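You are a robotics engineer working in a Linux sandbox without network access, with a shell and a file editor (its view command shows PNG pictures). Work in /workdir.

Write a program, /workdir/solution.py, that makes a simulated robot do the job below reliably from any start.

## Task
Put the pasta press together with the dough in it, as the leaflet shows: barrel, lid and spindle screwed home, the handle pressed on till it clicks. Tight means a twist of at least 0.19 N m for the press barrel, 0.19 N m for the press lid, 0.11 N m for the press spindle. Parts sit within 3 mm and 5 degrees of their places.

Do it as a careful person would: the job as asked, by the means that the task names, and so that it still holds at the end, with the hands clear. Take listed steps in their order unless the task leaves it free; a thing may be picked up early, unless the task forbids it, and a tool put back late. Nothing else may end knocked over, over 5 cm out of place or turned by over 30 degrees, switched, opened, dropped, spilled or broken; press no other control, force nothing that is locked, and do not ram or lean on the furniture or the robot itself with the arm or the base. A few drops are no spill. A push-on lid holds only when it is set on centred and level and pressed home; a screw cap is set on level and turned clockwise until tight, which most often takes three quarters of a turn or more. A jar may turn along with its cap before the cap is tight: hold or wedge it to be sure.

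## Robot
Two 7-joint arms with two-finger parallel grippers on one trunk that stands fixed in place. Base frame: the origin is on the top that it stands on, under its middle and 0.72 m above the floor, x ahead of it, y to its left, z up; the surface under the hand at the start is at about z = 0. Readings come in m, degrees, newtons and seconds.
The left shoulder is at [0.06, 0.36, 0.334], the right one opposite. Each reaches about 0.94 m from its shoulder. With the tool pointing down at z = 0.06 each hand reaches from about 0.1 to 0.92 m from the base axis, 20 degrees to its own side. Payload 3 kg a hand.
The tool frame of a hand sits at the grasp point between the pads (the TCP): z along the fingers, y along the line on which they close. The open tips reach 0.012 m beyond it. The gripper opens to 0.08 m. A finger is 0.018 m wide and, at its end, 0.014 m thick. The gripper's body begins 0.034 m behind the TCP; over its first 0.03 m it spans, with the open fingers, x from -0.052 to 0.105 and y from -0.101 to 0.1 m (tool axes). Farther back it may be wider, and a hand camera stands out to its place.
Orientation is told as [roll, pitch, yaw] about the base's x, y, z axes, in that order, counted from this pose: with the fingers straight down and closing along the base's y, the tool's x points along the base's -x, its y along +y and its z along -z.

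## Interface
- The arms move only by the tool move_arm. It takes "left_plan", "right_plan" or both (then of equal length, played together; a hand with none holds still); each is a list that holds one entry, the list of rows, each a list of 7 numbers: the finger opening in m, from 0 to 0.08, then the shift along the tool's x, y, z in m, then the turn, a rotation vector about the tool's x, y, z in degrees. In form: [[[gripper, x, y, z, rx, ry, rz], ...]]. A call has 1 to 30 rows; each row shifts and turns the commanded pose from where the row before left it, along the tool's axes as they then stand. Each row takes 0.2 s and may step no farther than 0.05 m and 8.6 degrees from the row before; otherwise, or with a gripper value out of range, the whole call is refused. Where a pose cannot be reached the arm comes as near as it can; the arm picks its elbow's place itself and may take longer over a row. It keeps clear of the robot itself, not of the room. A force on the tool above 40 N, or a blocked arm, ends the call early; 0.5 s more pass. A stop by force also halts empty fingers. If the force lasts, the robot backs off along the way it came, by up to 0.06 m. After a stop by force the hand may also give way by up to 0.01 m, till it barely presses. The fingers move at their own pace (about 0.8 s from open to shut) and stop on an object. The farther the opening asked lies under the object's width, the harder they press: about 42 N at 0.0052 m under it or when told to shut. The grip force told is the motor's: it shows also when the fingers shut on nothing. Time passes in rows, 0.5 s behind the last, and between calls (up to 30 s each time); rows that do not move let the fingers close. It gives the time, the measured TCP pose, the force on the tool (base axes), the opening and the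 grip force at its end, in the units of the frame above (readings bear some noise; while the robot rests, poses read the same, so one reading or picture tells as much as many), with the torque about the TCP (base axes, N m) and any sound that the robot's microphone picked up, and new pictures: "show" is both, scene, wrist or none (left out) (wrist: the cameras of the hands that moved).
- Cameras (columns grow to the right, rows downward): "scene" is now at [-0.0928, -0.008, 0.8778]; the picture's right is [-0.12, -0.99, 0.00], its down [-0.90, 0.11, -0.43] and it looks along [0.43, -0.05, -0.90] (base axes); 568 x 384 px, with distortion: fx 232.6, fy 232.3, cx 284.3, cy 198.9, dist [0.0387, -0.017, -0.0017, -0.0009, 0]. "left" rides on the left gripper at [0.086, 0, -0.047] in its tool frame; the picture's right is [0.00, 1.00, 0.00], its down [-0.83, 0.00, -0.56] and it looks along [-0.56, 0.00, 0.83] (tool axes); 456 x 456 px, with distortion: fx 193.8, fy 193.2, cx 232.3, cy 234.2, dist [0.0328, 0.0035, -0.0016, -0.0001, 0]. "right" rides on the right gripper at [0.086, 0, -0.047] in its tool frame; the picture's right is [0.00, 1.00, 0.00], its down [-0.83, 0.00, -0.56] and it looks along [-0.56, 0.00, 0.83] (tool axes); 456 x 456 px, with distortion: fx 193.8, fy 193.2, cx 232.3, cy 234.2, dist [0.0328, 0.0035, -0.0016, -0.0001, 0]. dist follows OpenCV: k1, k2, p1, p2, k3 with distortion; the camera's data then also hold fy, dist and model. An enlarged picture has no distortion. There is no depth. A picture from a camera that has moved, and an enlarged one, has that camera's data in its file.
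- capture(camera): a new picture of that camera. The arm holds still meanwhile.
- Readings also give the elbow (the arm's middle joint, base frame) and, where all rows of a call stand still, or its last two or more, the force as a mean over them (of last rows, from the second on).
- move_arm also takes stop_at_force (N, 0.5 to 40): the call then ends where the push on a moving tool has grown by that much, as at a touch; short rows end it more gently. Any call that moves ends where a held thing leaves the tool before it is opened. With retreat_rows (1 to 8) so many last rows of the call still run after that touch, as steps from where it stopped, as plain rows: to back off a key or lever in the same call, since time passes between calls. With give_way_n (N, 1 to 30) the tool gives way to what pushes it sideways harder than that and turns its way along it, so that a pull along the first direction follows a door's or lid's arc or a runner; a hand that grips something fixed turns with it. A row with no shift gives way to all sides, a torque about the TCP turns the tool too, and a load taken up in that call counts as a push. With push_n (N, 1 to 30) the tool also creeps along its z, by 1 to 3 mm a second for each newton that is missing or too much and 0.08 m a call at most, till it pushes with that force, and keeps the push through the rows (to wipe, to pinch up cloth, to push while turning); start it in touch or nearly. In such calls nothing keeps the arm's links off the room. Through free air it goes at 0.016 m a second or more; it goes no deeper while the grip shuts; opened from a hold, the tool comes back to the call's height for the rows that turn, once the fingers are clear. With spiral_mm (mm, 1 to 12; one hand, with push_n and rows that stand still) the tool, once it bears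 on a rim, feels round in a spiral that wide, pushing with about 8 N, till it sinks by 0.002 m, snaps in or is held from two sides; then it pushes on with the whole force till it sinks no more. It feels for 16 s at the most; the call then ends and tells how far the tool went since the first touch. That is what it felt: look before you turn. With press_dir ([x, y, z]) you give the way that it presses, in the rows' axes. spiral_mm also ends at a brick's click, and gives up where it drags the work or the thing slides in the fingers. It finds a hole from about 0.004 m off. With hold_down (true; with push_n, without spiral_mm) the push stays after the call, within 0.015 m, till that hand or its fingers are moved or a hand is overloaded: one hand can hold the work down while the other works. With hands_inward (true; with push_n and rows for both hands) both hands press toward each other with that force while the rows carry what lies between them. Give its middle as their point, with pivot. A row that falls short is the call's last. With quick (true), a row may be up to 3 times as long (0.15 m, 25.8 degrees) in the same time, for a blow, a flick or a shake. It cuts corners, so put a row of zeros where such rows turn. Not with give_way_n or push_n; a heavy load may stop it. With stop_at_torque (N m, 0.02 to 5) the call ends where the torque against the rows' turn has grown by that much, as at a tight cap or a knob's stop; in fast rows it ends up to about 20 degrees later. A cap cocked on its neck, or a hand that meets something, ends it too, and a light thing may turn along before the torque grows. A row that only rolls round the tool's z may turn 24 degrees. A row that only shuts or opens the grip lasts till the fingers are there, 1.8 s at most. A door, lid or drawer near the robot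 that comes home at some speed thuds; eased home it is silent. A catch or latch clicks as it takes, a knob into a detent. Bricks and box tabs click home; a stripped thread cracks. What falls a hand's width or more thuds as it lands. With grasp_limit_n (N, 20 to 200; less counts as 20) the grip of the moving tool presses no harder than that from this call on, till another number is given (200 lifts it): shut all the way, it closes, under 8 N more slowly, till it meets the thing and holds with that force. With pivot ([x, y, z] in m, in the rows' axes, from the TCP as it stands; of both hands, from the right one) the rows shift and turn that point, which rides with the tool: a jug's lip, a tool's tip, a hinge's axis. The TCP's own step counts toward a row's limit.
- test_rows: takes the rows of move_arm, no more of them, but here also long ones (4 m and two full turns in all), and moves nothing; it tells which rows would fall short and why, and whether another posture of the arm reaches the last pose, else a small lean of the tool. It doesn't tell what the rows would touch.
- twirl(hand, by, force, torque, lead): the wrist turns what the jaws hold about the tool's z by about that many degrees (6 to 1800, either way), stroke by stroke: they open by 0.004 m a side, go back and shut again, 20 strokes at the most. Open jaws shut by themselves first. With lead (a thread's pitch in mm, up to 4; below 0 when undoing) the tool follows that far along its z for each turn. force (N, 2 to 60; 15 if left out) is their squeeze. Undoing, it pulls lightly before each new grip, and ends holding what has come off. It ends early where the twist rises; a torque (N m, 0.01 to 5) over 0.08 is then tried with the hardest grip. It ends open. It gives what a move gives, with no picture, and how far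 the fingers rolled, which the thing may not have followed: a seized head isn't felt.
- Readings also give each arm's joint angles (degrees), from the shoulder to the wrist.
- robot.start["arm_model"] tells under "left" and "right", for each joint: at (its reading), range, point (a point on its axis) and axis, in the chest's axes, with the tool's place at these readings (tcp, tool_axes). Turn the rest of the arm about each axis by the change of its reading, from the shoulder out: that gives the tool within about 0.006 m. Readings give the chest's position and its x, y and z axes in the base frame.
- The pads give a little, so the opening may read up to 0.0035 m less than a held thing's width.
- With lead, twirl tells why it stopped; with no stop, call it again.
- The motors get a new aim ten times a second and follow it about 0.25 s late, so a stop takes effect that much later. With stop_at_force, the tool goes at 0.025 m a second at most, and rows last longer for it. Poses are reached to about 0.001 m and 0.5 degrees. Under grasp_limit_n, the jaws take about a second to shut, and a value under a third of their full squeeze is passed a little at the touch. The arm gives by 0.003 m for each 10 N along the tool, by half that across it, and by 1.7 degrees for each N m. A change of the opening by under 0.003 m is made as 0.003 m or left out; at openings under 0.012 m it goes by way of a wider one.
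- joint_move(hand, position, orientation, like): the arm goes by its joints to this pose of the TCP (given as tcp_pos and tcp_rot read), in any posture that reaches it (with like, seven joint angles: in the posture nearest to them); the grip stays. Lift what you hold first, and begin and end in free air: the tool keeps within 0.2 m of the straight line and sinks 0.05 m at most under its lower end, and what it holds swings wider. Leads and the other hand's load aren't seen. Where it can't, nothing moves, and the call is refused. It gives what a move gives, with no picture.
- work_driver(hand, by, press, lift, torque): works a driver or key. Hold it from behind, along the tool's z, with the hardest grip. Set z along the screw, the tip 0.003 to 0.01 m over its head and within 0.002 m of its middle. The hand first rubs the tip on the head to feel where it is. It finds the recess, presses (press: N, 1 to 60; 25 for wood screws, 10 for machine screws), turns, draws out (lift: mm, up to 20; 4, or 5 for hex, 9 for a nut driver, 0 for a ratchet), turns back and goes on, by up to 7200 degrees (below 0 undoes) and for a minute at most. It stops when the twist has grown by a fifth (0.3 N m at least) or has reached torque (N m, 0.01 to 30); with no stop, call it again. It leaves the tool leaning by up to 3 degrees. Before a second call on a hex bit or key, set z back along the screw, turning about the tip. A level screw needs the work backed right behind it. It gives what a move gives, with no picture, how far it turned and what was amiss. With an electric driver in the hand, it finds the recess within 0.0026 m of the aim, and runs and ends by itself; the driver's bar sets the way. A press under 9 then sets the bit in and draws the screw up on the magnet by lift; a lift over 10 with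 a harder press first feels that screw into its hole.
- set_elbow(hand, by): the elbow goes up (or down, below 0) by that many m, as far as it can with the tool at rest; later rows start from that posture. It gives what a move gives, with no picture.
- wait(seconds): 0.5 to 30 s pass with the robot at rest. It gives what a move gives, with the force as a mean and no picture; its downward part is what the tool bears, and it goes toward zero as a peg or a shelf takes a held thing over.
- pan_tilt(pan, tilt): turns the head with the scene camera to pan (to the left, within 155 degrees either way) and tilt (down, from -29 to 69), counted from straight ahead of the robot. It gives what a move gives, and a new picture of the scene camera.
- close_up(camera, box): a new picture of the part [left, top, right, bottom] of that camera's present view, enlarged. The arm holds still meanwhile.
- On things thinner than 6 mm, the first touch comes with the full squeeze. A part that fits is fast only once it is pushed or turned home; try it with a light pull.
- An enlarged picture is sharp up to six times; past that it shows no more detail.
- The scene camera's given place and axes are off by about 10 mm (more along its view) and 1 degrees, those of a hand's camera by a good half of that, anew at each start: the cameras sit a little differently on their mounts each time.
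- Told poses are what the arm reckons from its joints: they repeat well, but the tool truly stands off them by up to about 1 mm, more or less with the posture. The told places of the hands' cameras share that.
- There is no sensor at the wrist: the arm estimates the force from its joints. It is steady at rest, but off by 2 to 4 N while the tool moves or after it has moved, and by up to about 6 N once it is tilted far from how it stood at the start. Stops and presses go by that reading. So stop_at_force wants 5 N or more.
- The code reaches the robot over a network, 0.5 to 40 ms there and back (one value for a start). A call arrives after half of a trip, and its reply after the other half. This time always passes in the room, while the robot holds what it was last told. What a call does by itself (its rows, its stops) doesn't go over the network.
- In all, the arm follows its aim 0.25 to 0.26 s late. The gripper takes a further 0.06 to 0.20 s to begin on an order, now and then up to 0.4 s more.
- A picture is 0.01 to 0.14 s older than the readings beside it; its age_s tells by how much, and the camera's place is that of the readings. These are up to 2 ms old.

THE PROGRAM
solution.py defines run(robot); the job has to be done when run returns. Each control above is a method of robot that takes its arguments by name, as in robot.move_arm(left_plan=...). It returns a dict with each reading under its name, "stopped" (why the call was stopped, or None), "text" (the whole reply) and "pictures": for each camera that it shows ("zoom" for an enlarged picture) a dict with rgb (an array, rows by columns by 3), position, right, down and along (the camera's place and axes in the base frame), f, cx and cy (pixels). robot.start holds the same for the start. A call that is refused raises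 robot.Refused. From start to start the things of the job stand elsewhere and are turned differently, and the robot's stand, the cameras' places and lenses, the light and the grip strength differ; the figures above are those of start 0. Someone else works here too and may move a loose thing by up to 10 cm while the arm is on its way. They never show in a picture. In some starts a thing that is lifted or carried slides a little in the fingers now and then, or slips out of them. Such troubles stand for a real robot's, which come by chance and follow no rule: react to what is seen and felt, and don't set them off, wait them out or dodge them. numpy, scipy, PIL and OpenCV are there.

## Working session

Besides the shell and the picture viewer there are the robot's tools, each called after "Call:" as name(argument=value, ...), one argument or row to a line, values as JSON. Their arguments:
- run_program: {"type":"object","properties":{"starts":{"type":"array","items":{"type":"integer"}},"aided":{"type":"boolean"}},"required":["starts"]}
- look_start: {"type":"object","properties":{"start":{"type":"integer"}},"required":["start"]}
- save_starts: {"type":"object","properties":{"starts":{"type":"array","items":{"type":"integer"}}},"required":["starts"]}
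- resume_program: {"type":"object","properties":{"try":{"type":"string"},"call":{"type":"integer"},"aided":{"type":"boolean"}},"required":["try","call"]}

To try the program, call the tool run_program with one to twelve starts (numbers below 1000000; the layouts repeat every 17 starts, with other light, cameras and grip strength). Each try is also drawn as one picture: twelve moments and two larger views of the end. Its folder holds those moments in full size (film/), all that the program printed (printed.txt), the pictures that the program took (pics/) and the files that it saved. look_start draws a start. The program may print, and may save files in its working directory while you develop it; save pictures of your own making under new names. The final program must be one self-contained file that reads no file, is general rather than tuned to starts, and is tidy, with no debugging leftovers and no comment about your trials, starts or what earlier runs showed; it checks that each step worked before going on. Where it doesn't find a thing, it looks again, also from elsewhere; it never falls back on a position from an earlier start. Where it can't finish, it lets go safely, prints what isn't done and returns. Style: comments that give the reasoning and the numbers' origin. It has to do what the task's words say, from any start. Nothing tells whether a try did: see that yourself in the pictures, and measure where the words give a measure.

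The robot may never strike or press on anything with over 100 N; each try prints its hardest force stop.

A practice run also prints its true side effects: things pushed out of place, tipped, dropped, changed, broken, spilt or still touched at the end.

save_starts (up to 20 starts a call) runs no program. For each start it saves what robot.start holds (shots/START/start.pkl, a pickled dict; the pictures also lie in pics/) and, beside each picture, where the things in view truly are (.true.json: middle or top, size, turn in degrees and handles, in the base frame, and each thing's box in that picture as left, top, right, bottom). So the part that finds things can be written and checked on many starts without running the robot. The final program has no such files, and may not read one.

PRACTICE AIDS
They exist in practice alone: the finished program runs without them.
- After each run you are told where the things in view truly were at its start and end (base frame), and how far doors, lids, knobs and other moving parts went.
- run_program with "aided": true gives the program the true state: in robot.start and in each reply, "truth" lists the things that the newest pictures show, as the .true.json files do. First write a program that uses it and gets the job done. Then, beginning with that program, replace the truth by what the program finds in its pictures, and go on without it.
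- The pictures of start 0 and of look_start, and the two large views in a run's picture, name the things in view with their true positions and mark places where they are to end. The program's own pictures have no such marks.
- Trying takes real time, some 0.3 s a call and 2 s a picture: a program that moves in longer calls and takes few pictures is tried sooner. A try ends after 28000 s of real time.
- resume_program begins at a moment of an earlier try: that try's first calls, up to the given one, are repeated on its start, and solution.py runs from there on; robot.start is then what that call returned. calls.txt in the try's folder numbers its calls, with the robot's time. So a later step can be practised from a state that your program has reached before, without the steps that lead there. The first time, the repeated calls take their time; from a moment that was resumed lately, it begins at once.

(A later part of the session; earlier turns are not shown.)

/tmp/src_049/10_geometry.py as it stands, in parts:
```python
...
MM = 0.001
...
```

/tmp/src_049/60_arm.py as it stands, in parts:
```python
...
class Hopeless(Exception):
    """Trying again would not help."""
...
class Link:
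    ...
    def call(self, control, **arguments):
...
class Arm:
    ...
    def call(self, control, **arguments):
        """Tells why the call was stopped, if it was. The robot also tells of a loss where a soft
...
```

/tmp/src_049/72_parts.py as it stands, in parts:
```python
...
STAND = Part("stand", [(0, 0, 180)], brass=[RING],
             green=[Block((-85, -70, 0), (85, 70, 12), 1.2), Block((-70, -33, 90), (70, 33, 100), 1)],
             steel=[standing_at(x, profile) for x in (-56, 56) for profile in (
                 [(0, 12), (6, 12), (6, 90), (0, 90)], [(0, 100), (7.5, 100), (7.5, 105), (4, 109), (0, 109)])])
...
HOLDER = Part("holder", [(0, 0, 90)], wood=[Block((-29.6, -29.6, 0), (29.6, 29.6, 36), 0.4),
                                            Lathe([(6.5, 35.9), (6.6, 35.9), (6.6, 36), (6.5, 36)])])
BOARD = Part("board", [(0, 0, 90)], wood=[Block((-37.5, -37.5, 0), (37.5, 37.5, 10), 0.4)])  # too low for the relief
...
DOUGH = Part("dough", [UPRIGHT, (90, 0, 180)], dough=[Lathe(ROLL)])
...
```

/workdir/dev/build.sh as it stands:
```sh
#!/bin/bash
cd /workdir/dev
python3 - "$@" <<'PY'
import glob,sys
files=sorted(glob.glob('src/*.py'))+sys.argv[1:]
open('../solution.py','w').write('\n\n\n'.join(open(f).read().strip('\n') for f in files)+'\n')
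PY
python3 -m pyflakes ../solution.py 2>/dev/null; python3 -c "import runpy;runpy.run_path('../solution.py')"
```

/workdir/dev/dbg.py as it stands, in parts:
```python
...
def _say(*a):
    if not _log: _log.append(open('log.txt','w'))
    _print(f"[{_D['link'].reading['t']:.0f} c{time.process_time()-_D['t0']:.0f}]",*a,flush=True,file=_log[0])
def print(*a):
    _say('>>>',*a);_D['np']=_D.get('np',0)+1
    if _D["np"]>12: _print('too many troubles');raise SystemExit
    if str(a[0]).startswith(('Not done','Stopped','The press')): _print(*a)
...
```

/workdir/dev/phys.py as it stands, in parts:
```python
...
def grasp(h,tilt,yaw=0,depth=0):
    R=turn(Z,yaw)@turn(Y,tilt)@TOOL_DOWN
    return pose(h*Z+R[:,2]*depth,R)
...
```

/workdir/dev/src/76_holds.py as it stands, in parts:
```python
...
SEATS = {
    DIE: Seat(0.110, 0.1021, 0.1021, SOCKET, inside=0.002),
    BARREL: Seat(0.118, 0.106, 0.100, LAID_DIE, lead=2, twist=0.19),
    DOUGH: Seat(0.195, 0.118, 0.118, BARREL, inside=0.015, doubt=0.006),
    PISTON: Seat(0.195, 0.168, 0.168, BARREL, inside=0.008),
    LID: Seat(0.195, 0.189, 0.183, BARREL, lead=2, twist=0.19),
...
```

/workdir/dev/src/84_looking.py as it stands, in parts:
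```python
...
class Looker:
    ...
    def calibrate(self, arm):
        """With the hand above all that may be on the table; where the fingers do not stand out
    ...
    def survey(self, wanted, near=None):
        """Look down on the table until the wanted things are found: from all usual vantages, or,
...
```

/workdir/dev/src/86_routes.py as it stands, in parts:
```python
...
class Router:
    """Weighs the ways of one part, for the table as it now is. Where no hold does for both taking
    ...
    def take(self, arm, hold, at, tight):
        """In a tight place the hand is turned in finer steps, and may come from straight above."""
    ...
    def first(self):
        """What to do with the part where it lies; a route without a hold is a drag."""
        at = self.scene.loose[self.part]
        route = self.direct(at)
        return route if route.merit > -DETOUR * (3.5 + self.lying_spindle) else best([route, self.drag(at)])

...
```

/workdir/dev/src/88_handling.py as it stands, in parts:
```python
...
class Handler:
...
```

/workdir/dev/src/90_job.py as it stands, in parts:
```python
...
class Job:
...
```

```bash
cd /workdir/dev; cat src/88_handling.py
```

```text
# ------------------------------------------------------------- handling a part

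TOUCH = 6  # N; the force reading is off by up to 4 N in motion
WIDTH_GIVE = 3.5 * MM  # the pads give, so the opening reads up to this much under the width
# The dough gives about 1 mm for each newton, less where the pads lie aslant on it, and keeps a dent
# from about 7 N on; 1.3 N hold its 60 g.
DOUGH_SQUEEZE, DOUGH_SQUEEZE_ASLANT, DOUGH_HELD = 3 * MM, 2.4 * MM, 1.3


def astray(tool, planned):
    """Is a pose too far from the planned one to count on the room that was found there?"""
    distance, angle = gap(tool, planned)
    return distance > 0.008 or angle > 8


class Handler:
    def __init__(self, looker):
        self.looker, self.mover, self.scene = looker, looker.mover, looker.scene

    def feel(self, arm, goal, pace=2 * MM, force=TOUCH):
        """A slow straight move that ends at a touch. Noise can end it, too: only a stop that
        comes again at the same place is a touch. True if the goal was reached."""
        for _ in range(8):
            before = arm.tool
            stopped = arm.slide(goal, pace, stop_at_force=force)
            if stopped and "blocked" in stopped:
                raise Hindered(f"the {arm.side} arm was stopped: {stopped}")
            if not arm.link.reading["stopped"]:
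                return True
            if gap(before, arm.tool)[0] < MM:
                break
        return False

    def take(self, part, route):
        """Go to the part, look again from near by and from nearer, grip it and lift it."""
        arm, hold, scene = route.arm, route.hold, self.scene
        arm.jaws(jaw_room(hold))
        start, _, planned, _ = self.mover.begin(arm, route.moves).stroke
        back = unit((start - planned)[:3, 3])

        def grasp_at(at):
            frame = min(alike(part, at, 7.5), key=lambda frame: gap(frame @ hold.grasp, planned)[1])
            return frame, off_table(frame @ hold.grasp, arm.asked)

        def come_to(goal):
            if not self.feel(arm, goal, 4 * MM, 10):
                self.mover.mishaps.append(planned)
                arm.slide(start)
                raise Trouble(f"the fingers met something on the way to the {part.name}")
            arm.settle(goal)

        frame, tool = grasp_at(self.looker.locate(arm, part))
        if astray(tool, planned):
            return  # to be planned anew for this place
        come_to(shifted(tool, 0.03 * back))
        frame, tool = grasp_at(self.looker.locate(arm, part, again=True))
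        come_to(tool)
        if not self.grip(arm, part, hold._replace(grasp=inverse(frame) @ arm.tool)):
            self.mover.mishaps.append(planned)
            arm.slide(start)
            raise Trouble(f"the fingers missed the {part.name}")
        # Out of the holder, the spindle has to rise by the depth of the hole first.
        upright = scene.loose.pop(part)[2, 2] > 0.9
        rise = LIFT + IN_HOLDER.mouth * (part is SPINDLE and upright)
        for _ in range(4):  # a part that swivels in the fingers keeps one end on the table
            arm.settle(shifted(arm.tool, rise * Z), 3 * MM)
            self.looker.in_hand(arm)
            if apply(arm.tool @ inverse(arm.held.hold.grasp), part.cloud)[:, 2].min() > LIFT / 2:
                break
            rise = 0.03

    def drag(self, part, route):
        """Draw the part over the table. After the touch, the hand goes 1.5 mm deeper, which the arm's
        give turns into about 5 N; the soft dough is only pressed by the same depth as in a grip."""
        arm, before = route.arm, self.scene.loose[part]
        arm.jaws(0.04)
        _, *way, _ = self.mover.begin(arm, route.moves).stroke
        at = self.looker.locate(arm, part)
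        aside = apply(at, part.shape.middle) - apply(before, part.shape.middle)
        if np.linalg.norm(aside) > 0.008:
            return
        self.mover.mishaps.append(way[0])  # should the part not follow, another way is tried
        arm.jaws(0)
        touched = not self.feel(arm, shifted(way[0], aside - (DOUGH_SQUEEZE if part is DOUGH else 0.012) * Z))
        start = shifted(arm.tool, -1.5 * MM * (part is not DOUGH) * Z)
        if (touched or part is DOUGH) and gap(start, way[0])[0] < 0.02:
            all(self.feel(arm, shifted(start, (tool - way[0])[:3, 3]), 3 * MM, 12) for tool in way)
            self.scene.loose[part] = shifted(at, (arm.tool - start)[:3, 3] * [1, 1, 0])
            self.scene.hole = None  # the handle may have rolled over
        arm.slide(shifted(arm.tool, LIFT * Z))

    def grip(self, arm, part, hold):
        """Rigid parts get the full grip. The jaws stop up to 1 mm off the opening asked, so on
        the dough they begin on the safe side, and are shut anew where that holds too lightly.
        False, with the jaws open again, where they have not met the part as they should."""
        aslant = 0.2 < abs(hold.grasp[2, 2]) < 0.98
        for more in np.arange(5) * 0.4 * MM:
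            opening = 0
            if part is DOUGH:
                arm.jaws(hold.width + 4 * MM)  # from near by they meet it slowly
                opening = hold.width - (DOUGH_SQUEEZE_ASLANT if aslant else DOUGH_SQUEEZE) - more
            arm.jaws(opening)
            arm.play(np.zeros((3, 6)))
            if part is not DOUGH or arm.squeeze > DOUGH_HELD:
                break
        least = opening - 3 * MM if part is DOUGH else hold.width - WIDTH_GIVE - MM
        if arm.gripping and least < arm.opening < hold.width + 2 * MM:
            arm.held = Held(part, hold)
        else:
            arm.jaws(jaw_room(hold))
        return arm.held is not None

    def hand_over(self, route):
        giver, taker, part = route.arm, route.taker.arm, route.arm.held.part
        self.mover.begin(giver, route.moves)
        self.looker.in_hand(giver)
        taker.jaws(jaw_room(route.taker.hold))
        planned = self.mover.begin(taker, route.taker.moves, alone=False).stroke[1]
        # The part may have slid on the way; the grasp goes with it.
        expected = route.moves[0].stroke[0] @ inverse(route.hold.grasp)
        tool = giver.tool @ inverse(giver.held.hold.grasp) @ inverse(expected) @ planned
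        if astray(tool, planned):
            raise Trouble(f"the {part.name} has slid in the fingers")
        taker.settle(backed(tool, 0.04), MM)
        if not (self.feel(taker, tool, 3 * MM, 8) and self.grip(taker, part, route.taker.hold)):
            taker.slide(backed(tool, STAND_OFF))
            raise Trouble(f"the other hand does not get hold of the {part.name}")
        self.let_go(giver)
        self.looker.in_hand(taker)

    def put(self, route):
        """Carry the part over its seat, line it up by sight and lower it by touch."""
        arm, seat, looker = route.arm, route.seat, self.looker
        part, base = arm.held.part, route.base
        stroke = self.mover.begin(arm, route.moves).stroke
        # The part's pose on the base, at height 0.
        frame = shifted(stroke[1] @ inverse(route.hold.grasp), -(seat.mouth + HOVER) * Z - base[:3, 3])

        def tool_at(height):
            return shifted(frame, base[:3, 3] + height * Z) @ arm.held.hold.grasp

        for step, clear in enumerate([HOVER] + [5 * MM] * (4 if seat.guide else 0)):
            looker.in_hand(arm)
            hold = arm.held.hold
            if (astray(hold.grasp, route.hold.grasp) or release_height(seat, hold) is None
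                    or seat is SEATS[part] and not serves(part, hold)):
                raise Trouble(f"the {part.name} has slid in the fingers")
            if seat.guide:
                base = looker.aim(arm, seat, base, again=step > 0)
            if seat.guide is SQUARE:
                quarters = pose(rotation=base[:3, :3] @ turn(Z, np.arange(0, 360, 90)))
                frame = min(quarters, key=lambda quarter: gap(quarter, frame)[1])
            goal = tool_at(seat.mouth + clear)
            if gap(goal, arm.tool)[0] < 0.8 * MM and gap(goal, arm.tool)[1] < 1:
                break
            arm.settle(goal, 0.3 * MM)
        arm.link.clicks = 0
        height = release_height(seat, arm.held.hold)
        slack = max(2.2 * MM, (seat.mouth - height) / 4) if seat.guide else HOVER / 2
        self.lower(arm, tool_at(height), slack, feels_end=not seat.inside)
        if seat is SEATS[part]:
            self.scene.loose[STAND] = pose(base[:3, 3] * [1, 1, 0], route.base[:3, :3])
            self.scene.fitted[part] = seat.rest
        else:
            self.scene.loose[part] = shifted(frame, base[:3, 3] * [1, 1, 0] + seat.rest * Z)
            self.scene.hole = None
        if not (seat is SEATS[part] and part in (SPINDLE, HANDLE)):
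            self.let_go(arm)

    def lower(self, arm, goal, slack, feels_end):
        """Down to within slack of the goal. A part that lands on a rim instead is helped to find the opening."""
        def short():
            return arm.tool[2, 3] - goal[2, 3] > slack

        self.feel(arm, shifted(goal, -3 * MM * feels_end * Z))
        if short() and arm.held.part is not DOUGH:
            arm.play(np.zeros((3, 6)), push_n=8, spiral_mm=3, press_dir=(-arm.tool[2, :3]).tolist())
            self.feel(arm, shifted(arm.tool, (goal[2, 3] - arm.tool[2, 3]) * Z))
        if short():
            raise Trouble(f"the {arm.held.part.name} does not go in")

    def let_go(self, arm, hold=None):
        hold, arm.held = hold or arm.held.hold, None
        arm.jaws(jaw_room(hold))
        arm.settle(backed(arm.tool, LIFT), 3 * MM)

    def screw(self, part):
        """Turn a part that rests on its thread clockwise, until the twist that is asked for stops
        the wrist. That is well over what counts as tight, as the wrist's reading is off by about
        0.1 N m. A stop short of the thread's length has to come twice running. Gives the turns
        made, or None where no stop came."""
        seat, hold = SEATS[part], HOLDS[part][0]
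        arm = self.mover.carrier or self.straddle(part, hold)
        arm.held, stops, turns = None, 0, 0.0  # it is the thread that holds it from now on
        top, bottom = arm.tool[2, 3], seat.home + hold.grasp[2, 3]
        for _ in range(8):
            stopped = arm.call("twirl", hand=arm.side, by=1800, force=25, lead=seat.lead, torque=seat.twist + 0.18)
            turns += abs(arm.link.reading["fingers rolled"]) / 360
            stops = stops + 1 if stopped and "torque asked" in stopped else 0
            if stops == 2 or turns > seat.turns + (-0.2 if stops else 2):
                break
            # The hand can creep upward from stroke to stroke, until only its tips are left on the part.
            crept = arm.tool[2, 3] - max(top - turns * seat.lead * MM, bottom)
            if crept > 2 * MM:
                self.feel(arm, shifted(arm.tool, -crept * Z))
        self.let_go(arm, hold)
        return turns if stops else None

    def unscrew(self, part):
        """Take off a part that has not run down its thread."""
        seat, hold = SEATS[part], HOLDS[part][0]
        arm = self.straddle(part, hold)
        for _ in range(4):
            arm.call("twirl", hand=arm.side, by=-1800, force=25, lead=-seat.lead, torque=1.0)
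            if arm.gripping and self.grip(arm, part, hold):
                del self.scene.fitted[part]
                return
        self.let_go(arm, hold)

    def straddle(self, part, hold):
        """Bring an open hand round the part in the press, on its axis."""
        mover, scene = self.mover, self.scene
        tools = [frame @ hold.grasp for frame in alike(part, scene.on_axis(scene.fitted[part]), 30)]
        strokes = [[backed(tool, 0.05), tool] for tool in tools]
        arm, moves = mover.either(lambda arm: mover.moves(mover.space(arm, (part,)), strokes, WIDE, spin=(-70, 70)))
        arm.jaws(jaw_room(hold))
        tool = mover.begin(arm, moves).stroke[1]
        at = self.looker.seated(part, SEATS[part], arm)
        if at is None:
            raise Lost(part, tool[:3, 3], f"the {part.name} does not sit straight")
        scene.fitted[part] = at[2, 3]
        tool = pose(at[:3, 3] + hold.grasp[:3, 3], tool[:3, :3])
        if not self.feel(arm, tool, 5 * MM, 10):
            raise Trouble(f"the fingers met something on the way to the {part.name}")
        arm.settle(tool)
        return arm

    def press(self, arm):
        """Press the handle on, harder each time, until it clicks. Arm and pads give 0.45 mm for each
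        newton, and the robot allows 40 N."""
        for force in (10, 16, 22, 28, 34, 40):
            if not arm.link.clicks:
                arm.slide(shifted(arm.tool, -0.024 * Z), MM, stop_at_force=force)
        if not arm.link.clicks:
            del self.scene.fitted[HANDLE]
            raise Trouble("it does not click")
        self.let_go(arm)
```

```bash
cd /workdir; ls runs/051_start8516 | head -20; awk -F'[][ ]' '$2>=480 && $2<=492' runs/051_start8516/log.txt | cut -c1-260 | head -30; echo; awk -F'[][ ]' '$2>=506 && $2<=524' runs/051_start8500/log.txt | cut -c1-260 | head -30; cat dev/src/60_arm.py
```

```text
calls.txt
d001_locate_dough.jpg
d001_locate_dough.pkl
d002_locate_dough.jpg
d002_locate_dough.pkl
film
film.png
log.txt
pics
printed.txt
scene.pkl
solution.py
[480 c63] TRIAL air D 54.1/0.0/1.1s 46.2/0.1/1.6s 46.2/0.1 46.2/0.0/1.1s
[484 c63]     move_arm {} z 0.0447 F [3.3, -0.9, 2.4] Tz -0.11 w 0.031 grip 2.9 stopped in row 2 (right hand): the held thing left the tool; the commanded pose is now the measured one
[486 c63] TRIAL dough A 39.1/0.1/1.3s 31.0/2.9/1.2s! 31.0/3.0 31.0/3.4/1.1s
[490 c63]     move_arm {} z 0.0447 F [3.3, -0.9, 2.8] Tz -0.11 w 0.0298 grip 4.6 stopped in row 2 (right hand): the held thing left the tool; the commanded pose is now the measured one
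[491 c63]     move_arm {} z 0.0447 F [3.3, -0.8, 2.3] Tz -0.12 w 0.0262 grip 14.8 stopped in row 1 (right hand): the held thing left the tool; the commanded pose is now the measured one
[491 c63] TRIAL dough B 39.0/0.0/1.1s 35.0/0.0/0.9s 29.8/4.6/1.2s! 31.9/6.9 26.2/14.8/0.5s!

[506 c71] TRIAL dough A 38.9/0.1/1.4s 32.2/1.6/1.1s 32.2/1.8 32.2/2.1/1.1s
[512 c71]     move_arm {} z 0.045 F [3.0, 0.4, 0.4] Tz 0.03 w 0.032 grip 1.8 stopped in row 1 (left hand): the held thing left the tool; the commanded pose is now the measured one
[512 c71] TRIAL dough B 38.4/0.1/1.1s 35.2/0.2/1.0s 32.0/2.5/0.9s 32.0/1.7 32.0/1.8/0.5s!
[518 c71] TRIAL dough C 38.9/0.1/1.1s 32.2/1.7/1.9s 32.2/1.7 32.2/2.0/1.2s
[521 c71]     move_arm {} z 0.045 F [2.7, 0.4, 0.4] Tz 0.03 w 0.0299 grip 5.0 stopped in row 2 (left hand): the held thing left the tool; the commanded pose is now the measured one
[523 c71]     move_arm {} z 0.0452 F [2.8, 0.7, 0.5] Tz 0.02 w 0.0262 grip 15.3 stopped in row 2 (left hand): the held thing left the tool; the commanded pose is now the measured one
[523 c71] TRIAL dough D 38.4/0.0/1.1s 29.9/5.0/1.4s! 32.2/4.5 26.2/15.3/0.6s!
# ---------------------------------------------------------------------- arms

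class Trouble(Exception):
    """A step did not go as it should. The job takes it up again from a fresh look."""


class Hopeless(Exception):
    """Trying again would not help."""


class Hindered(Trouble):
    """An arm did not get where it was sent."""


class Refusal(Trouble):
    """The robot did not take a call."""


class Lost(Trouble):
    """A thing has to be looked for again, first near a spot."""

    def __init__(self, part, spot, why):
        super().__init__(why)
        self.part, self.spot = part, spot


class Link:
    """The line to the robot; it keeps the newest readings, and counts the clicks heard."""

    def __init__(self, robot):
        self.robot, self.reading, self.clicks = robot, robot.start, 0

    def call(self, control, **arguments):
        try:
            reply = getattr(self.robot, control)(**arguments)
        except self.robot.Refused as refusal:
            raise Refusal(f"{control} was refused: {refusal}") from refusal
        if "left_tcp_pos" in reply:
            self.reading = reply
            self.clicks += bool(re.search("heard.*(snap|click)", reply["text"]))
        return reply


class Arm:
    SHORTEST_LEG, LONGEST_LEG = 12, 70  # degrees of any joint in one joint move

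    def __init__(self, link, side):
        self.link, self.side = link, side
        self.asked = min(self.opening, WIDE)  # every row repeats the opening that was last asked for
        self.held = None

    def call(self, control, **arguments):
        """Tells why the call was stopped, if it was. The robot also tells of a loss where a soft
        thing merely gives, so it is the grip that says whether the part is still there."""
        stopped = self.link.call(control, **arguments)["stopped"]
        if self.held and not self.gripping:
            part, self.held = self.held.part, None
            raise Lost(part, self.tool[:3, 3], f"the {part.name} has slipped out of the fingers")
        return None if stopped and "left the tool" in stopped else stopped

    def read(self, name):
        return np.array(self.link.reading[f"{self.side}_{name}"])

    tool = property(lambda self: told_tool(self.link.reading, self.side))
    joints = property(lambda self: self.read("joint angles"))
    opening = property(lambda self: float(self.read("gripper_width")))
    squeeze = property(lambda self: float(self.read("gripper_force")))
    gripping = property(lambda self: self.squeeze > 0.5 and self.opening > 3 * MM)
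    force = property(lambda self: self.read("ft_force"))

    def play(self, steps, **options):
        """Rows from (shift, turn) steps in tool axes. Tells why the call was stopped, if it was."""
        rows = [[float(self.asked), *map(float, step)] for step in steps]
        for i in range(0, len(rows), 30):
            stopped = self.call("move_arm", **{self.side + "_plan": [rows[i:i + 30]]}, **options)
            if stopped:
                return stopped
        return None

    def slide(self, goal, pace=0.01, **options):
        """A straight move at pace m a row; at 0.01, a bump stays well under 100 N."""
        distance, angle = gap(self.tool, goal)
        way = between(self.tool, goal, int(max(distance / pace, angle / 6)) + 2)
        steps = inverse(way[:-1]) @ way[1:]
        return self.play(np.c_[steps[:, :3, 3], Rotation.from_matrix(steps[:, :3, :3]).as_rotvec(degrees=True)],
                         **options)

    def settle(self, goal, within=0.5 * MM, pace=0.01):
        """A straight move through free air; the arm stops up to 1 mm short, so the rest is added."""
        for _ in range(4):
            distance, angle = gap(self.tool, goal)
            if distance < within and angle < within / MM:
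                return
            stopped = self.slide(goal, pace)
            if stopped:
                raise Hindered(f"the {self.side} arm was stopped: {stopped}")
        if gap(self.tool, goal)[0] > within + 2 * MM:
            raise Hindered(f"the {self.side} arm falls short")

    def jaws(self, opening, **options):
        self.asked = float(np.clip(opening, 0, WIDE))
        self.play(np.zeros((2, 6)), **options)

    def swing(self, way):
        """Go through the postures by joint moves. False where the robot refuses to; the arm then
        goes back the way it came, so as not to be left in a tight place."""
        way = [self.joints, *way]
        for i, (start, end) in enumerate(zip(way, way[1:])):
            if not self.leg(start, end):
                all(self.leg(self.joints, back) for back in way[i::-1])
                return False
        return True

    def leg(self, start, end):
        """One joint move. A long one is halved so that it keeps to the way that was checked,
        and so is a refused one: with a load, the robot takes a wrist through its dead point
        only in short steps."""
        span = np.abs(end - start).max()
        if span <= self.LONGEST_LEG:
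            tool = tool_poses(self.side, end)[0]
            angles = Rotation.from_matrix(tool[:3, :3] @ TOOL_DOWN).as_euler("xyz", degrees=True)
            try:
                stopped = self.call("joint_move", hand=self.side, position=tool[:3, 3].tolist(),
                                    orientation=angles.tolist(), like=end.tolist())
            except Refusal:
                if span < self.SHORTEST_LEG:
                    return False
            else:
                if stopped:
                    raise Hindered(f"the {self.side} arm was stopped: {stopped}")
                left = np.abs(self.joints - end).max()
                return self.leg(self.joints, end) if 10 < left < span - 1 and self.link.reading["stopped"] else True
        return self.leg(start, (start + end) / 2) and self.leg((start + end) / 2, end)
```

```bash
cd /workdir/dev; cat > x9.py <<'E'
# ---- development: how the jaws close on the dough
def _work(self):
    for arm in self.mover.arms: self.looker.calibrate(arm)
    self.looker.survey([STAND, HOLDER, *SEATS, BOARD]); self.mover.floor=0.0
    route=Router(self.mover,DOUGH).first()
    def grip(h,arm,part,hold):
        def row(ws,**o):
            arm.link.call('move_arm',**{arm.side+'_plan':[[[w*MM,0,0,0,0,0,0] for w in ws]]},**o)
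            r=arm.link.reading
            return f"{arm.opening/MM:.1f}/{arm.squeeze:.1f}{'!' if r['stopped'] else ''}"
        W=hold.width/MM
        _say('TRIAL width',W,'aslant',round(abs(hold.grasp[2,2]),2))
        for n in range(14):
            for s in (2.0,2.5,3.0):
                out=[row([W+4]*2),row([W-s]*2)]
                if arm.link.reading['stopped'] or arm.opening/MM<W-s-1.2:
                    out+=['OVER',row([W+4]*2)]
                else:
                    out+=[row([W-s]*3),row([W-s]*10)]
                _say('TRIAL',s,*out)
                row([W+10])
        raise Hopeless('done')
    Handler.grip=grip
    for _ in range(3):
        self.handler.take(DOUGH,route)
        route=Router(self.mover,DOUGH).first()
Job.work=_work
Job.leave=lambda s:None
E
./build.sh dbg.py x9.py; grep -n "DOUGH" src/76_holds.py src/72_parts.py | head -20
```

```text
src/76_holds.py:53:    DOUGH: across(34.8, (46, 0, 0, 0), (42, 25, 3, 0.1), (38, 45, 3, 0.1), (37, 60, 3, 0.3), (34, 75, 3, 0.4),
src/76_holds.py:69:    DOUGH: across(34.8, (40, 60, 3, 0.3), (38, 82, 3, 0.4), (28, 82, 3, 0.4)),
src/76_holds.py:82:    return [at, at @ pose(2 * part.shape.middle, turn(X, 180))][:1 + (part in (DIE, DOUGH))]
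src/76_holds.py:123:    DOUGH: Seat(0.195, 0.118, 0.118, BARREL, inside=0.015, doubt=0.006),
src/72_parts.py:41:DOUGH = Part("dough", [UPRIGHT, (90, 0, 180)], dough=[Lathe(ROLL)])
```

Call:
run_program(
  starts=[8516,8500,8508,8501,8503,8504],
  aided=true,
)

```text
start 8516: the program ran to its end; ended at 393 s after 286 calls; force stops 0; side effects: pp dough broken; picture: runs/052_start8516/film.png
truly, at the start (base frame, m): pasta press stand middle [0.362, -0.135, 0.055], turned -16.0 degrees; bronze pasta die middle [0.279, 0.091, 0.008], turned 78.0 degrees; pasta dough middle [0.173, 0.096, 0.025], turned -18.0 degrees; press piston middle [0.143, -0.016, 0.013], turned 68.0 degrees; press barrel middle [0.143, -0.123, 0.026], turned 106.0 degrees; press lid middle [0.139, -0.245, 0.017], turned 36.0 degrees; press spindle middle [0.27, 0.019, 0.011], turned 65.0 degrees; press handle middle [0.215, -0.146, 0.01], turned -87.0 degrees; pasta press leaflet middle [0.612, -0.154, 0.118], turned -87.0 degrees; dough board middle [0.42, 0.06, 0.005], turned -86.0 degrees; drying rod middle [0.345, 0.169, 0.017], turned -90.0 degrees; spindle holder middle [0.36, -0.28, 0.018], turned -90.0 degrees; drying rod middle [0.35, 0.209, 0.017], turned -90.0 degrees; drying rod middle [0.348, 0.249, 0.017], turned -90.0 degrees; drying rod middle [0.355, 0.289, 0.017], turned -90.0 degrees; rod rest middle [0.35, 0.288, 0.01], turned -90.0 degrees
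truly, at the end (base frame, m): pasta press stand middle [0.362, -0.135, 0.055], turned -16.0 degrees; bronze pasta die middle [0.279, 0.091, 0.008], turned 78.0 degrees; pasta dough middle [0.174, 0.097, 0.025], turned -19.0 degrees; press piston middle [0.143, -0.016, 0.013], turned 68.0 degrees; press barrel middle [0.143, -0.123, 0.026], turned 106.0 degrees; press lid middle [0.139, -0.245, 0.017], turned 36.0 degrees; press spindle middle [0.27, 0.019, 0.011], turned 65.0 degrees; press handle middle [0.215, -0.146, 0.01], turned -87.0 degrees; drying rod middle [0.345, 0.169, 0.017], turned -90.0 degrees; drying rod middle [0.35, 0.209, 0.017], turned -90.0 degrees; drying rod middle [0.348, 0.249, 0.017], turned -90.0 degrees; dough board middle [0.42, 0.06, 0.005], turned -86.0 degrees; rod rest middle [0.35, 0.288, 0.01], turned -90.0 degrees; drying rod middle [0.355, 0.289, 0.017], turned -90.0 degrees; drying rod middle [0.351, 0.329, 0.017], turned -90.0 degrees; drying rod middle [0.346, 0.369, 0.017], turned -90.0 degrees
Stopped: done.
Not done: die, barrel, dough, piston, lid, spindle, handle

start 8500: the program ran to its end; ended at 376 s after 280 calls; force stops 0; side effects: none; picture: runs/052_start8500/film.png
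truly, at the start (base frame, m): pasta press stand middle [0.389, -0.037, 0.055], turned -11.0 degrees; bronze pasta die middle [0.307, 0.162, 0.008], turned 10.0 degrees; pasta dough middle [0.444, 0.216, 0.025], turned -94.0 degrees; press piston middle [0.247, 0.04, 0.013], turned 76.0 degrees; press barrel middle [0.184, 0.125, 0.026], turned 20.0 degrees; press lid middle [0.218, -0.228, 0.017], turned 100.0 degrees; press spindle middle [0.505, -0.192, 0.011], turned 117.0 degrees; press handle middle [0.179, -0.098, 0.01], turned 156.0 degrees; window handle middle [0.829, -0.194, 0.607], turned to 0.0 degrees (shut 0.0, open 90.0); pasta press leaflet middle [0.643, 0.084, 0.118], turned -92.0 degrees; drying rod middle [0.35, 0.309, 0.017], turned -90.0 degrees; drying rod middle [0.348, 0.349, 0.017], turned -90.0 degrees; drying rod middle [0.355, 0.389, 0.017], turned -90.0 degrees; dough board middle [0.42, 0.16, 0.005], turned -86.0 degrees; drying rod middle [0.345, 0.269, 0.017], turned -90.0 degrees; rod rest middle [0.35, 0.388, 0.01], turned -90.0 degrees
truly, at the end (base frame, m): pasta press stand middle [0.389, -0.037, 0.055], turned -11.0 degrees; bronze pasta die middle [0.307, 0.162, 0.008], turned 10.0 degrees; pasta dough middle [0.445, 0.217, 0.025], turned -90.0 degrees; press piston middle [0.247, 0.04, 0.013], turned 76.0 degrees; press barrel middle [0.184, 0.125, 0.026], turned 20.0 degrees; press lid middle [0.218, -0.228, 0.017], turned 100.0 degrees; press spindle middle [0.505, -0.192, 0.011], turned 117.0 degrees; press handle middle [0.179, -0.098, 0.01], turned 156.0 degrees; dough board middle [0.42, 0.16, 0.005], turned -86.0 degrees; drying rod middle [0.345, 0.269, 0.017], turned -90.0 degrees; drying rod middle [0.35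, 0.309, 0.017], turned -90.0 degrees; drying rod middle [0.348, 0.349, 0.017], turned -90.0 degrees; drying rod middle [0.355, 0.389, 0.017], turned -90.0 degrees; rod rest middle [0.35, 0.388, 0.01], turned -90.0 degrees; pasta press leaflet middle [0.643, 0.084, 0.118], turned -92.0 degrees; drying rod middle [0.351, 0.429, 0.017], turned -90.0 degrees
truly, parts that move: window handle turns from 0 (shut) to 90 (open) degrees: 0 at the start, 0 to 0 on the way, 0 at the end
Stopped: done.
Not done: die, barrel, dough, piston, lid, spindle, handle

start 8508: the program ran to its end; ended at 354 s after 274 calls; force stops 0; side effects: none; picture: runs/052_start8508/film.png
truly, at the start (base frame, m): pasta press stand middle [0.36, -0.085, 0.055], turned 180.0 degrees; bronze pasta die middle [0.304, 0.069, 0.008], turned -113.0 degrees; pasta dough middle [0.433, -0.201, 0.025], turned -29.0 degrees; press piston middle [0.178, 0.096, 0.013], turned 12.0 degrees; press barrel middle [0.144, 0.006, 0.026], turned -163.0 degrees; press lid middle [0.261, -0.306, 0.017], turned -29.0 degrees; press spindle middle [0.077, -0.122, 0.01], turned 157.0 degrees; press handle middle [0.187, -0.183, 0.01], turned -178.0 degrees; drip pan middle [0.428, -0.49, 0.013], turned -90.0 degrees; notched rail middle [0.322, -0.49, 0.036], turned -90.0 degrees; spindle holder middle [0.36, -0.28, 0.018], turned -90.0 degrees; pasta press leaflet middle [0.609, -0.138, 0.118], turned -91.0 degrees; notched rail middle [0.267, -0.49, 0.036], turned -90.0 degrees; rail holder middle [0.265, -0.49, 0.01], turned -90.0 degrees; dough board middle [0.42, 0.06, 0.005], turned -86.0 degrees
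truly, at the end (base frame, m): pasta press stand middle [0.36, -0.085, 0.055], turned 180.0 degrees; bronze pasta die middle [0.304, 0.069, 0.008], turned -113.0 degrees; pasta dough middle [0.432, -0.203, 0.025], turned -19.0 degrees; press piston middle [0.178, 0.096, 0.013], turned 12.0 degrees; press barrel middle [0.144, 0.006, 0.026], turned -163.0 degrees; press lid middle [0.261, -0.306, 0.017], turned -29.0 degrees; press spindle middle [0.077, -0.122, 0.01], turned 157.0 degrees; press handle middle [0.187, -0.183, 0.01], turned -178.0 degrees; spindle holder middle [0.36, -0.28, 0.018], turned -90.0 degrees; pasta press leaflet middle [0.609, -0.138, 0.118], turned -91.0 degrees; dough board middle [0.42, 0.06, 0.005], turned -86.0 degrees; drip pan middle [0.428, -0.49, 0.013], turned -90.0 degrees; notched rail middle [0.322, -0.49, 0.036], turned -90.0 degrees; rack handle middle [0.209, -0.43, 0.045], turned 0.0 degrees; notched rail middle [0.267, -0.49, 0.036], turned -90.0 degrees; rail holder middle [0.265, -0.49, 0.01], turned -90.0 degrees
Stopped: done.
Not done: die, barrel, dough, piston, lid, spindle, handle

start 8501: the program ran to its end; ended at 353 s after 269 calls; force stops 0; side effects: none; picture: runs/052_start8501/film.png
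truly, at the start (base frame, m): pasta press stand middle [0.413, 0.015, 0.055], turned -175.0 degrees; bronze pasta die middle [0.127, 0.097, 0.008], turned 121.0 degrees; pasta dough middle [0.456, -0.104, 0.025], turned 119.0 degrees; press piston middle [0.102, -0.008, 0.013], turned 5.0 degrees; press barrel middle [0.267, 0.146, 0.026], turned 98.0 degrees; press lid middle [0.233, -0.218, 0.017], turned -118.0 degrees; press spindle middle [0.183, -0.174, 0.011], turned -83.0 degrees; press handle middle [0.132, -0.095, 0.01], turned -169.0 degrees; spindle holder middle [0.36, -0.18, 0.018], turned -90.0 degrees; drip pan middle [0.428, -0.39, 0.013], turned -90.0 degrees; pasta press leaflet middle [0.654, 0.042, 0.118], turned -90.0 degrees; notched rail middle [0.322, -0.39, 0.036], turned -90.0 degrees; notched rail middle [0.267, -0.39, 0.036], turned -90.0 degrees; rack handle middle [0.209, -0.33, 0.045], turned 0.0 degrees; dough board middle [0.42, 0.16, 0.005], turned -86.0 degrees; rail holder middle [0.265, -0.39, 0.01], turned -90.0 degrees
truly, at the end (base frame, m): pasta press stand middle [0.413, 0.015, 0.055], turned -175.0 degrees; bronze pasta die middle [0.127, 0.097, 0.008], turned 121.0 degrees; pasta dough middle [0.455, -0.106, 0.025], turned 121.0 degrees; press piston middle [0.102, -0.008, 0.013], turned 5.0 degrees; press barrel middle [0.267, 0.146, 0.026], turned 98.0 degrees; press lid middle [0.233, -0.218, 0.017], turned -118.0 degrees; press spindle middle [0.183, -0.174, 0.011], turned -83.0 degrees; press handle middle [0.132, -0.095, 0.01], turned -169.0 degrees; spindle holder middle [0.36, -0.18, 0.018], turned -90.0 degrees; pasta press leaflet middle [0.654, 0.042, 0.118], turned -90.0 degrees; dough board middle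 [0.42, 0.16, 0.005], turned -86.0 degrees; drip pan middle [0.428, -0.39, 0.013], turned -90.0 degrees; notched rail middle [0.322, -0.39, 0.036], turned -90.0 degrees; rack handle middle [0.209, -0.33, 0.045], turned 0.0 degrees; notched rail middle [0.267, -0.39, 0.036], turned -90.0 degrees; rail holder middle [0.265, -0.39, 0.01], turned -90.0 degrees
Stopped: done.
Not done: die, barrel, dough, piston, lid, spindle, handle

start 8503: the program ran to its end; ended at 389 s after 291 calls; force stops 0; side effects: none; picture: runs/052_start8503/film.png
truly, at the start (base frame, m): pasta press stand middle [0.353, 0.007, 0.055], turned -93.0 degrees; bronze pasta die middle [0.27, -0.211, 0.008], turned 174.0 degrees; pasta dough middle [0.471, 0.093, 0.025], turned -87.0 degrees; press piston middle [0.229, 0.083, 0.013], turned 67.0 degrees; press barrel middle [0.108, 0.083, 0.026], turned -52.0 degrees; press lid middle [0.199, -0.219, 0.017], turned -75.0 degrees; press spindle middle [0.453, -0.055, 0.016], turned -36.0 degrees; press handle middle [0.14, -0.064, 0.01], turned 8.0 degrees; spindle holder middle [0.36, -0.18, 0.018], turned -90.0 degrees; pasta press leaflet middle [0.64, 0.034, 0.118], turned -93.0 degrees; dough board middle [0.42, 0.16, 0.005], turned -86.0 degrees; drying rod middle [0.35, 0.309, 0.017], turned -90.0 degrees; drying rod middle [0.345, 0.269, 0.017], turned -90.0 degrees; drip pan middle [0.428, -0.39, 0.013], turned -90.0 degrees; drying rod middle [0.348, 0.349, 0.017], turned -90.0 degrees; drying rod middle [0.355, 0.389, 0.017], turned -90.0 degrees
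truly, at the end (base frame, m): pasta press stand middle [0.353, 0.007, 0.055], turned -93.0 degrees; bronze pasta die middle [0.27, -0.211, 0.008], turned 174.0 degrees; pasta dough middle [0.471, 0.094, 0.025], turned -86.0 degrees; press piston middle [0.229, 0.083, 0.013], turned 67.0 degrees; press barrel middle [0.108, 0.083, 0.026], turned -52.0 degrees; press lid middle [0.199, -0.219, 0.017], turned -75.0 degrees; press spindle middle [0.453, -0.055, 0.016], turned -36.0 degrees; press handle middle [0.14, -0.064, 0.01], turned 8.0 degrees; dough board middle [0.42, 0.16, 0.005], turned -86.0 degrees; pasta press leaflet middle [0.64, 0.034, 0.118], turned -93.0 degrees; drying rod middle [0.345, 0.269, 0.017], turned -90.0 degrees; drying rod middle [0.35, 0.309, 0.017], turned -90.0 degrees; drying rod middle [0.348, 0.349, 0.017], turned -90.0 degrees; spindle holder middle [0.36, -0.18, 0.018], turned -90.0 degrees; drying rod middle [0.355, 0.389, 0.017], turned -90.0 degrees; rod rest middle [0.35, 0.388, 0.01], turned -90.0 degrees
Stopped: done.
Not done: die, barrel, dough, piston, lid, spindle, handle

start 8504: the program ran to its end; ended at 378 s after 282 calls; force stops 0; side effects: none; picture: runs/052_start8504/film.png
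truly, at the start (base frame, m): pasta press stand middle [0.315, 0.084, 0.055], turned -90.0 degrees; bronze pasta die middle [0.191, 0.17, 0.008], turned 145.0 degrees; pasta dough middle [0.473, 0.118, 0.025], turned 101.0 degrees; press piston middle [0.449, -0.029, 0.013], turned 153.0 degrees; press barrel middle [0.143, 0.071, 0.026], turned 123.0 degrees; press lid middle [0.265, 0.278, 0.017], turned -47.0 degrees; press spindle middle [0.471, -0.112, 0.011], turned 49.0 degrees; press handle middle [0.231, -0.092, 0.01], turned -61.0 degrees; pasta press leaflet middle [0.657, 0.092, 0.118], turned -91.0 degrees; dough board middle [0.42, 0.26, 0.005], turned -86.0 degrees; spindle holder middle [0.36, -0.08, 0.018], turned -90.0 degrees; drying rod middle [0.345, 0.369, 0.017], turned -90.0 degrees; drip pan middle [0.428, -0.29, 0.013], turned -90.0 degrees; drying rod middle [0.35, 0.409, 0.017], turned -90.0 degrees; notched rail middle [0.322, -0.29, 0.036], turned -90.0 degrees; drying rod middle [0.348, 0.449, 0.017], turned -90.0 degrees
truly, at the end (base frame, m): pasta press stand middle [0.315, 0.084, 0.055], turned -90.0 degrees; bronze pasta die middle [0.191, 0.17, 0.008], turned 145.0 degrees; pasta dough middle [0.474, 0.118, 0.025], turned 94.0 degrees; press piston middle [0.449, -0.029, 0.013], turned 153.0 degrees; press barrel middle [0.143, 0.071, 0.026], turned 123.0 degrees; press lid middle [0.265, 0.278, 0.017], turned -47.0 degrees; press spindle middle [0.471, -0.112, 0.011], turned 49.0 degrees; press handle middle [0.231, -0.092, 0.01], turned -61.0 degrees; dough board middle [0.42, 0.26, 0.005], turned -86.0 degrees; pasta press leaflet middle [0.657, 0.092, 0.118], turned -91.0 degrees; spindle holder middle [0.36, -0.08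, 0.018], turned -90.0 degrees; drying rod middle [0.345, 0.369, 0.017], turned -90.0 degrees; drying rod middle [0.35, 0.409, 0.017], turned -90.0 degrees; drying rod middle [0.348, 0.449, 0.017], turned -90.0 degrees; drying rod middle [0.355, 0.489, 0.017], turned -90.0 degrees; rod rest middle [0.35, 0.488, 0.01], turned -90.0 degrees
Stopped: done.
Not done: die, barrel, dough, piston, lid, spindle, handle
```

```bash
cd /workdir; cat > /tmp/an.py <<'E'
import re,sys,glob,collections,numpy as np
for d in sorted(glob.glob(f'/workdir/runs/{sys.argv[1]}_start*')):
    L=[l.split('TRIAL')[1].split() for l in open(d+'/log.txt') if 'TRIAL' in l]
    print(d[-9:],L[0])
    by=collections.defaultdict(list)
    for i,l in enumerate(L[1:]):
        odd='OVER' in l or any('!' in x for x in l) or abs(float(l[2].split('/')[0])-float(l[-1].split('/')[0]))>0.6
        if odd: print('   ',i,*l)
        else: by[l[0]].append(float(l[-1].split('/')[1]))
    print('   ',{k:(len(v),np.round(np.percentile(v,[0,50,100]),1).tolist()) for k,v in by.items()})
E
python3 /tmp/an.py 052 | cut -c1-200 | head -70
```

```text
start8500 ['width', '34.8', 'aslant', '0.91']
    0 2.0 39.1/0.1 30.6/4.6! OVER 38.4/0.0
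    3 2.0 39.1/0.1 32.0/2.1! OVER 38.9/0.0
    4 2.5 38.9/0.1 32.2/1.6! OVER 38.4/0.1
    5 3.0 38.4/0.1 32.0/2.4! OVER 38.9/0.0
    9 2.0 39.1/0.0 30.6/4.3! OVER 38.4/0.0
    10 2.5 38.4/0.0 32.0/0.9! OVER 39.1/0.1
    11 3.0 39.1/0.1 29.9/2.4! OVER 38.9/0.0
    14 3.0 39.1/0.0 30.4/2.4 OVER 38.4/0.1
    20 3.0 39.1/0.0 30.4/2.6 OVER 38.4/0.1
    26 3.0 38.4/0.1 31.7/1.0! OVER 38.9/0.1
    29 3.0 38.4/0.1 31.7/1.6! OVER 38.9/0.0
    32 3.0 38.4/0.1 31.7/1.4! OVER 38.6/0.0
    35 3.0 39.3/0.0 31.7/1.4! OVER 38.6/0.1
    38 3.0 39.1/0.1 30.1/2.1 OVER 39.1/0.1
    {'2.5': (12, [0.1, 1.4, 2.2]), '3.0': (5, [0.9, 1.7, 2.4]), '2.0': (11, [0.1, 0.7, 1.3])}
start8501 ['width', '34.8', 'aslant', '0.91']
    0 2.0 39.1/0.0 31.7/2.4! OVER 38.6/0.0
    1 2.5 38.6/0.1 31.5/2.4! OVER 38.4/0.1
    3 2.0 39.1/0.0 31.7/1.9! OVER 38.6/0.0
    4 2.5 38.6/0.1 31.5/2.1! OVER 38.6/0.1
    6 2.0 39.1/0.0 31.7/2.1! OVER 38.9/0.1
    7 2.5 38.9/0.0 31.7/1.9! OVER 38.6/0.1
    9 2.0 39.1/0.1 31.5/2.8! OVER 38.4/0.0
    10 2.5 38.4/0.1 31.5/2.3! OVER 38.6/0.1
    12 2.0 39.1/0.1 32.0/2.0! OVER 38.9/0.0
    13 2.5 38.9/0.0 32.2/2.5! OVER 39.3/0.2
    14 3.0 39.3/0.0 31.7/2.4! OVER 38.9/0.0
    16 2.5 39.1/0.2 32.4/1.9! OVER 38.4/0.1
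    17 3.0 38.4/0.0 32.0/2.1 32.0/2.5! 32.0/2.0
    18 2.0 38.9/0.1 31.7/2.8! OVER 38.6/0.1
    19 2.5 38.6/0.1 31.5/2.2! OVER 38.4/0.0
    21 2.0 39.1/0.0 31.7/2.4! OVER 38.9/0.1
    22 2.5 38.9/0.0 26.0/16.6! OVER 38.6/0.0
    23 3.0 38.6/0.1 31.7/0.7! OVER 38.9/0.0
    26 3.0 39.1/0.0 30.4/2.7! OVER 39.1/0.1
    29 3.0 38.4/0.2 31.5/1.2! OVER 38.6/0.0
    35 3.0 38.4/0.1 31.5/1.0! OVER 38.6/0.0
    37 2.5 38.9/0.0 30.4/2.3 OVER 38.4/0.1
    38 3.0 38.4/0.1 31.5/1.0! OVER 38.4/0.1
    {'3.0': (7, [0.8, 1.8, 2.2]), '2.0': (7, [0.1, 0.5, 0.9]), '2.5': (5, [0.0, 0.4, 0.8])}
start8503 ['width', '34.8', 'aslant', '1.0']
    0 2.0 38.9/0.2 31.5/2.2 OVER 38.5/0.0
    1 2.5 38.5/0.1 31.2/2.1! OVER 39.4/0.0
    2 3.0 39.4/0.1 31.9/1.1! OVER 38.7/0.1
    4 2.5 39.2/0.1 32.6/1.7! OVER 38.5/0.1
    6 2.0 38.9/0.0 31.2/2.4 OVER 38.3/0.1
    9 2.0 39.2/0.1 31.5/2.3 OVER 38.5/0.1
    10 2.5 38.5/0.0 28.6/1.9! OVER 38.9/0.0
    23 3.0 38.5/0.1 31.9/2.0! OVER 38.9/0.1
    29 3.0 38.9/0.0 30.4/2.6 OVER 38.5/0.0
    35 3.0 38.9/0.2 31.5/0.3! OVER 38.5/0.2
    38 3.0 38.9/0.0 30.6/3.7! OVER 38.5/0.0
    {'2.0': (11, [0.2, 1.7, 2.6]), '3.0': (9, [1.5, 1.9, 4.2]), '2.5': (11, [1.4, 1.8, 3.8])}
start8504 ['width', '34.8', 'aslant', '1.0']
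    0 2.0 39.1/0.1 32.5/0.2! OVER 38.7/0.0
    1 2.5 38.7/0.1 31.6/2.0! OVER 38.4/0.1
    2 3.0 38.4/0.0 31.9/1.3 31.9/1.4! 31.9/2.0
    3 2.0 38.7/0.1 31.3/2.6 OVER 38.4/0.1
    4 2.5 38.4/0.1 31.6/2.6! OVER 38.4/0.0
    5 3.0 38.4/0.1 31.9/1.7 31.9/1.6! 31.9/1.7
    6 2.0 38.7/0.2 31.3/2.6 OVER 38.4/0.0
    10 2.5 38.4/0.0 32.2/0.1! OVER 39.1/0.1
    {'2.5': (11, [0.0, 0.1, 1.6]), '3.0': (12, [1.8, 3.1, 3.4]), '2.0': (11, [0.0, 0.2, 2.2])}
start8508 ['width', '34.8', 'aslant', '1.0']
    0 2.0 38.9/0.1 30.5/4.3! OVER 38.4/0.1
    3 2.0 38.4/0.1 32.6/1.3! OVER 38.6/0.0
    5 3.0 39.1/0.1 30.0/4.4! OVER 38.9/0.2
    6 2.0 38.9/0.1 30.5/3.8 OVER 38.4/0.2
    9 2.0 38.4/0.0 32.6/1.6! OVER 38.9/0.0
```

```bash
cd /workdir; python3 /tmp/an.py 052 | cut -c1-200 | tail -n +71; grep TRIAL runs/052_start8504/log.txt | head -14 | cut -c12-; grep -i -n "dough" runs/052_start8516/printed.txt | head -5; tail -3 runs/052_start8516/calls.txt | cut -c1-300
```

```text
    12 2.0 38.9/0.1 30.5/3.6 OVER 38.4/0.1
    15 2.0 38.4/0.1 32.6/1.0! OVER 38.6/0.1
    16 2.5 38.6/0.0 30.2/3.7! OVER 39.4/0.0
    17 3.0 39.4/0.1 31.9/1.9! OVER 38.9/0.1
    22 2.5 38.6/0.1 30.2/4.0! OVER 39.1/0.1
    23 3.0 39.1/0.1 31.2/2.9! OVER 39.1/0.0
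    24 2.0 39.1/0.0 30.7/3.5! OVER 38.4/0.0
    25 2.5 38.4/0.0 30.0/5.2! OVER 39.1/0.0
    26 3.0 39.1/0.1 41.8/0.1! OVER 38.6/0.1
    30 2.0 39.1/0.1 30.5/3.5 OVER 38.4/0.0
    31 2.5 38.4/0.2 32.4/2.1! OVER 39.4/0.1
    32 3.0 39.4/0.0 31.9/1.8! OVER 38.9/0.0
    36 2.0 39.1/0.0 31.4/2.8 OVER 38.4/0.1
    37 2.5 38.4/0.0 32.2/0.0! OVER 39.1/0.1
    38 3.0 39.1/0.0 30.0/2.6 OVER 38.9/0.0
    {'2.5': (9, [0.4, 1.8, 3.1]), '3.0': (8, [0.0, 2.0, 2.4]), '2.0': (5, [0.1, 1.0, 2.7])}
start8516 ['width', '34.8', 'aslant', '0.91']
    0 2.0 39.0/0.0 30.6/4.0! OVER 38.6/0.2
    1 2.5 38.6/0.0 30.2/4.8! OVER 39.3/0.1
    2 3.0 39.3/0.1 31.7/2.2 31.7/1.9! 31.9/2.3
    6 2.0 39.1/0.0 31.5/3.5! OVER 38.6/0.1
    7 2.5 38.6/0.0 42.2/0.1! OVER 39.1/0.0
    8 3.0 39.1/0.0 26.0/15.1! OVER 39.1/0.0
    {'2.0': (12, [0.0, 0.0, 1.3]), '2.5': (12, [0.0, 0.0, 1.2]), '3.0': (12, [0.0, 0.1, 1.6])}
RIAL width 34.8 aslant 1.0
RIAL 2.0 39.1/0.1 32.5/0.2! OVER 38.7/0.0
RIAL 2.5 38.7/0.1 31.6/2.0! OVER 38.4/0.1
RIAL 3.0 38.4/0.0 31.9/1.3 31.9/1.4! 31.9/2.0
RIAL 2.0 38.7/0.1 31.3/2.6 OVER 38.4/0.1
RIAL 2.5 38.4/0.1 31.6/2.6! OVER 38.4/0.0
RIAL 3.0 38.4/0.1 31.9/1.7 31.9/1.6! 31.9/1.7
RIAL 2.0 38.7/0.2 31.3/2.6 OVER 38.4/0.0
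RIAL 2.5 38.4/0.1 32.5/1.3 32.5/0.9 32.5/1.6
RIAL 3.0 38.7/0.1 32.2/1.0 31.9/1.5 31.9/1.8
RIAL 2.0 39.1/0.0 31.6/2.1 31.6/2.2 31.6/2.2
RIAL 2.5 38.4/0.0 32.2/0.1! OVER 39.1/0.1
RIAL 3.0 39.1/0.0 31.9/1.5 32.5/3.2 32.2/3.1
RIAL 2.0 38.4/0.1 32.5/1.2 32.5/1.3 32.5/0.5
2:Not done: die, barrel, dough, piston, lid, spindle, handle
284 389.4 s move_arm
285 391.9 s move_arm
286 392.8 s move_arm
```

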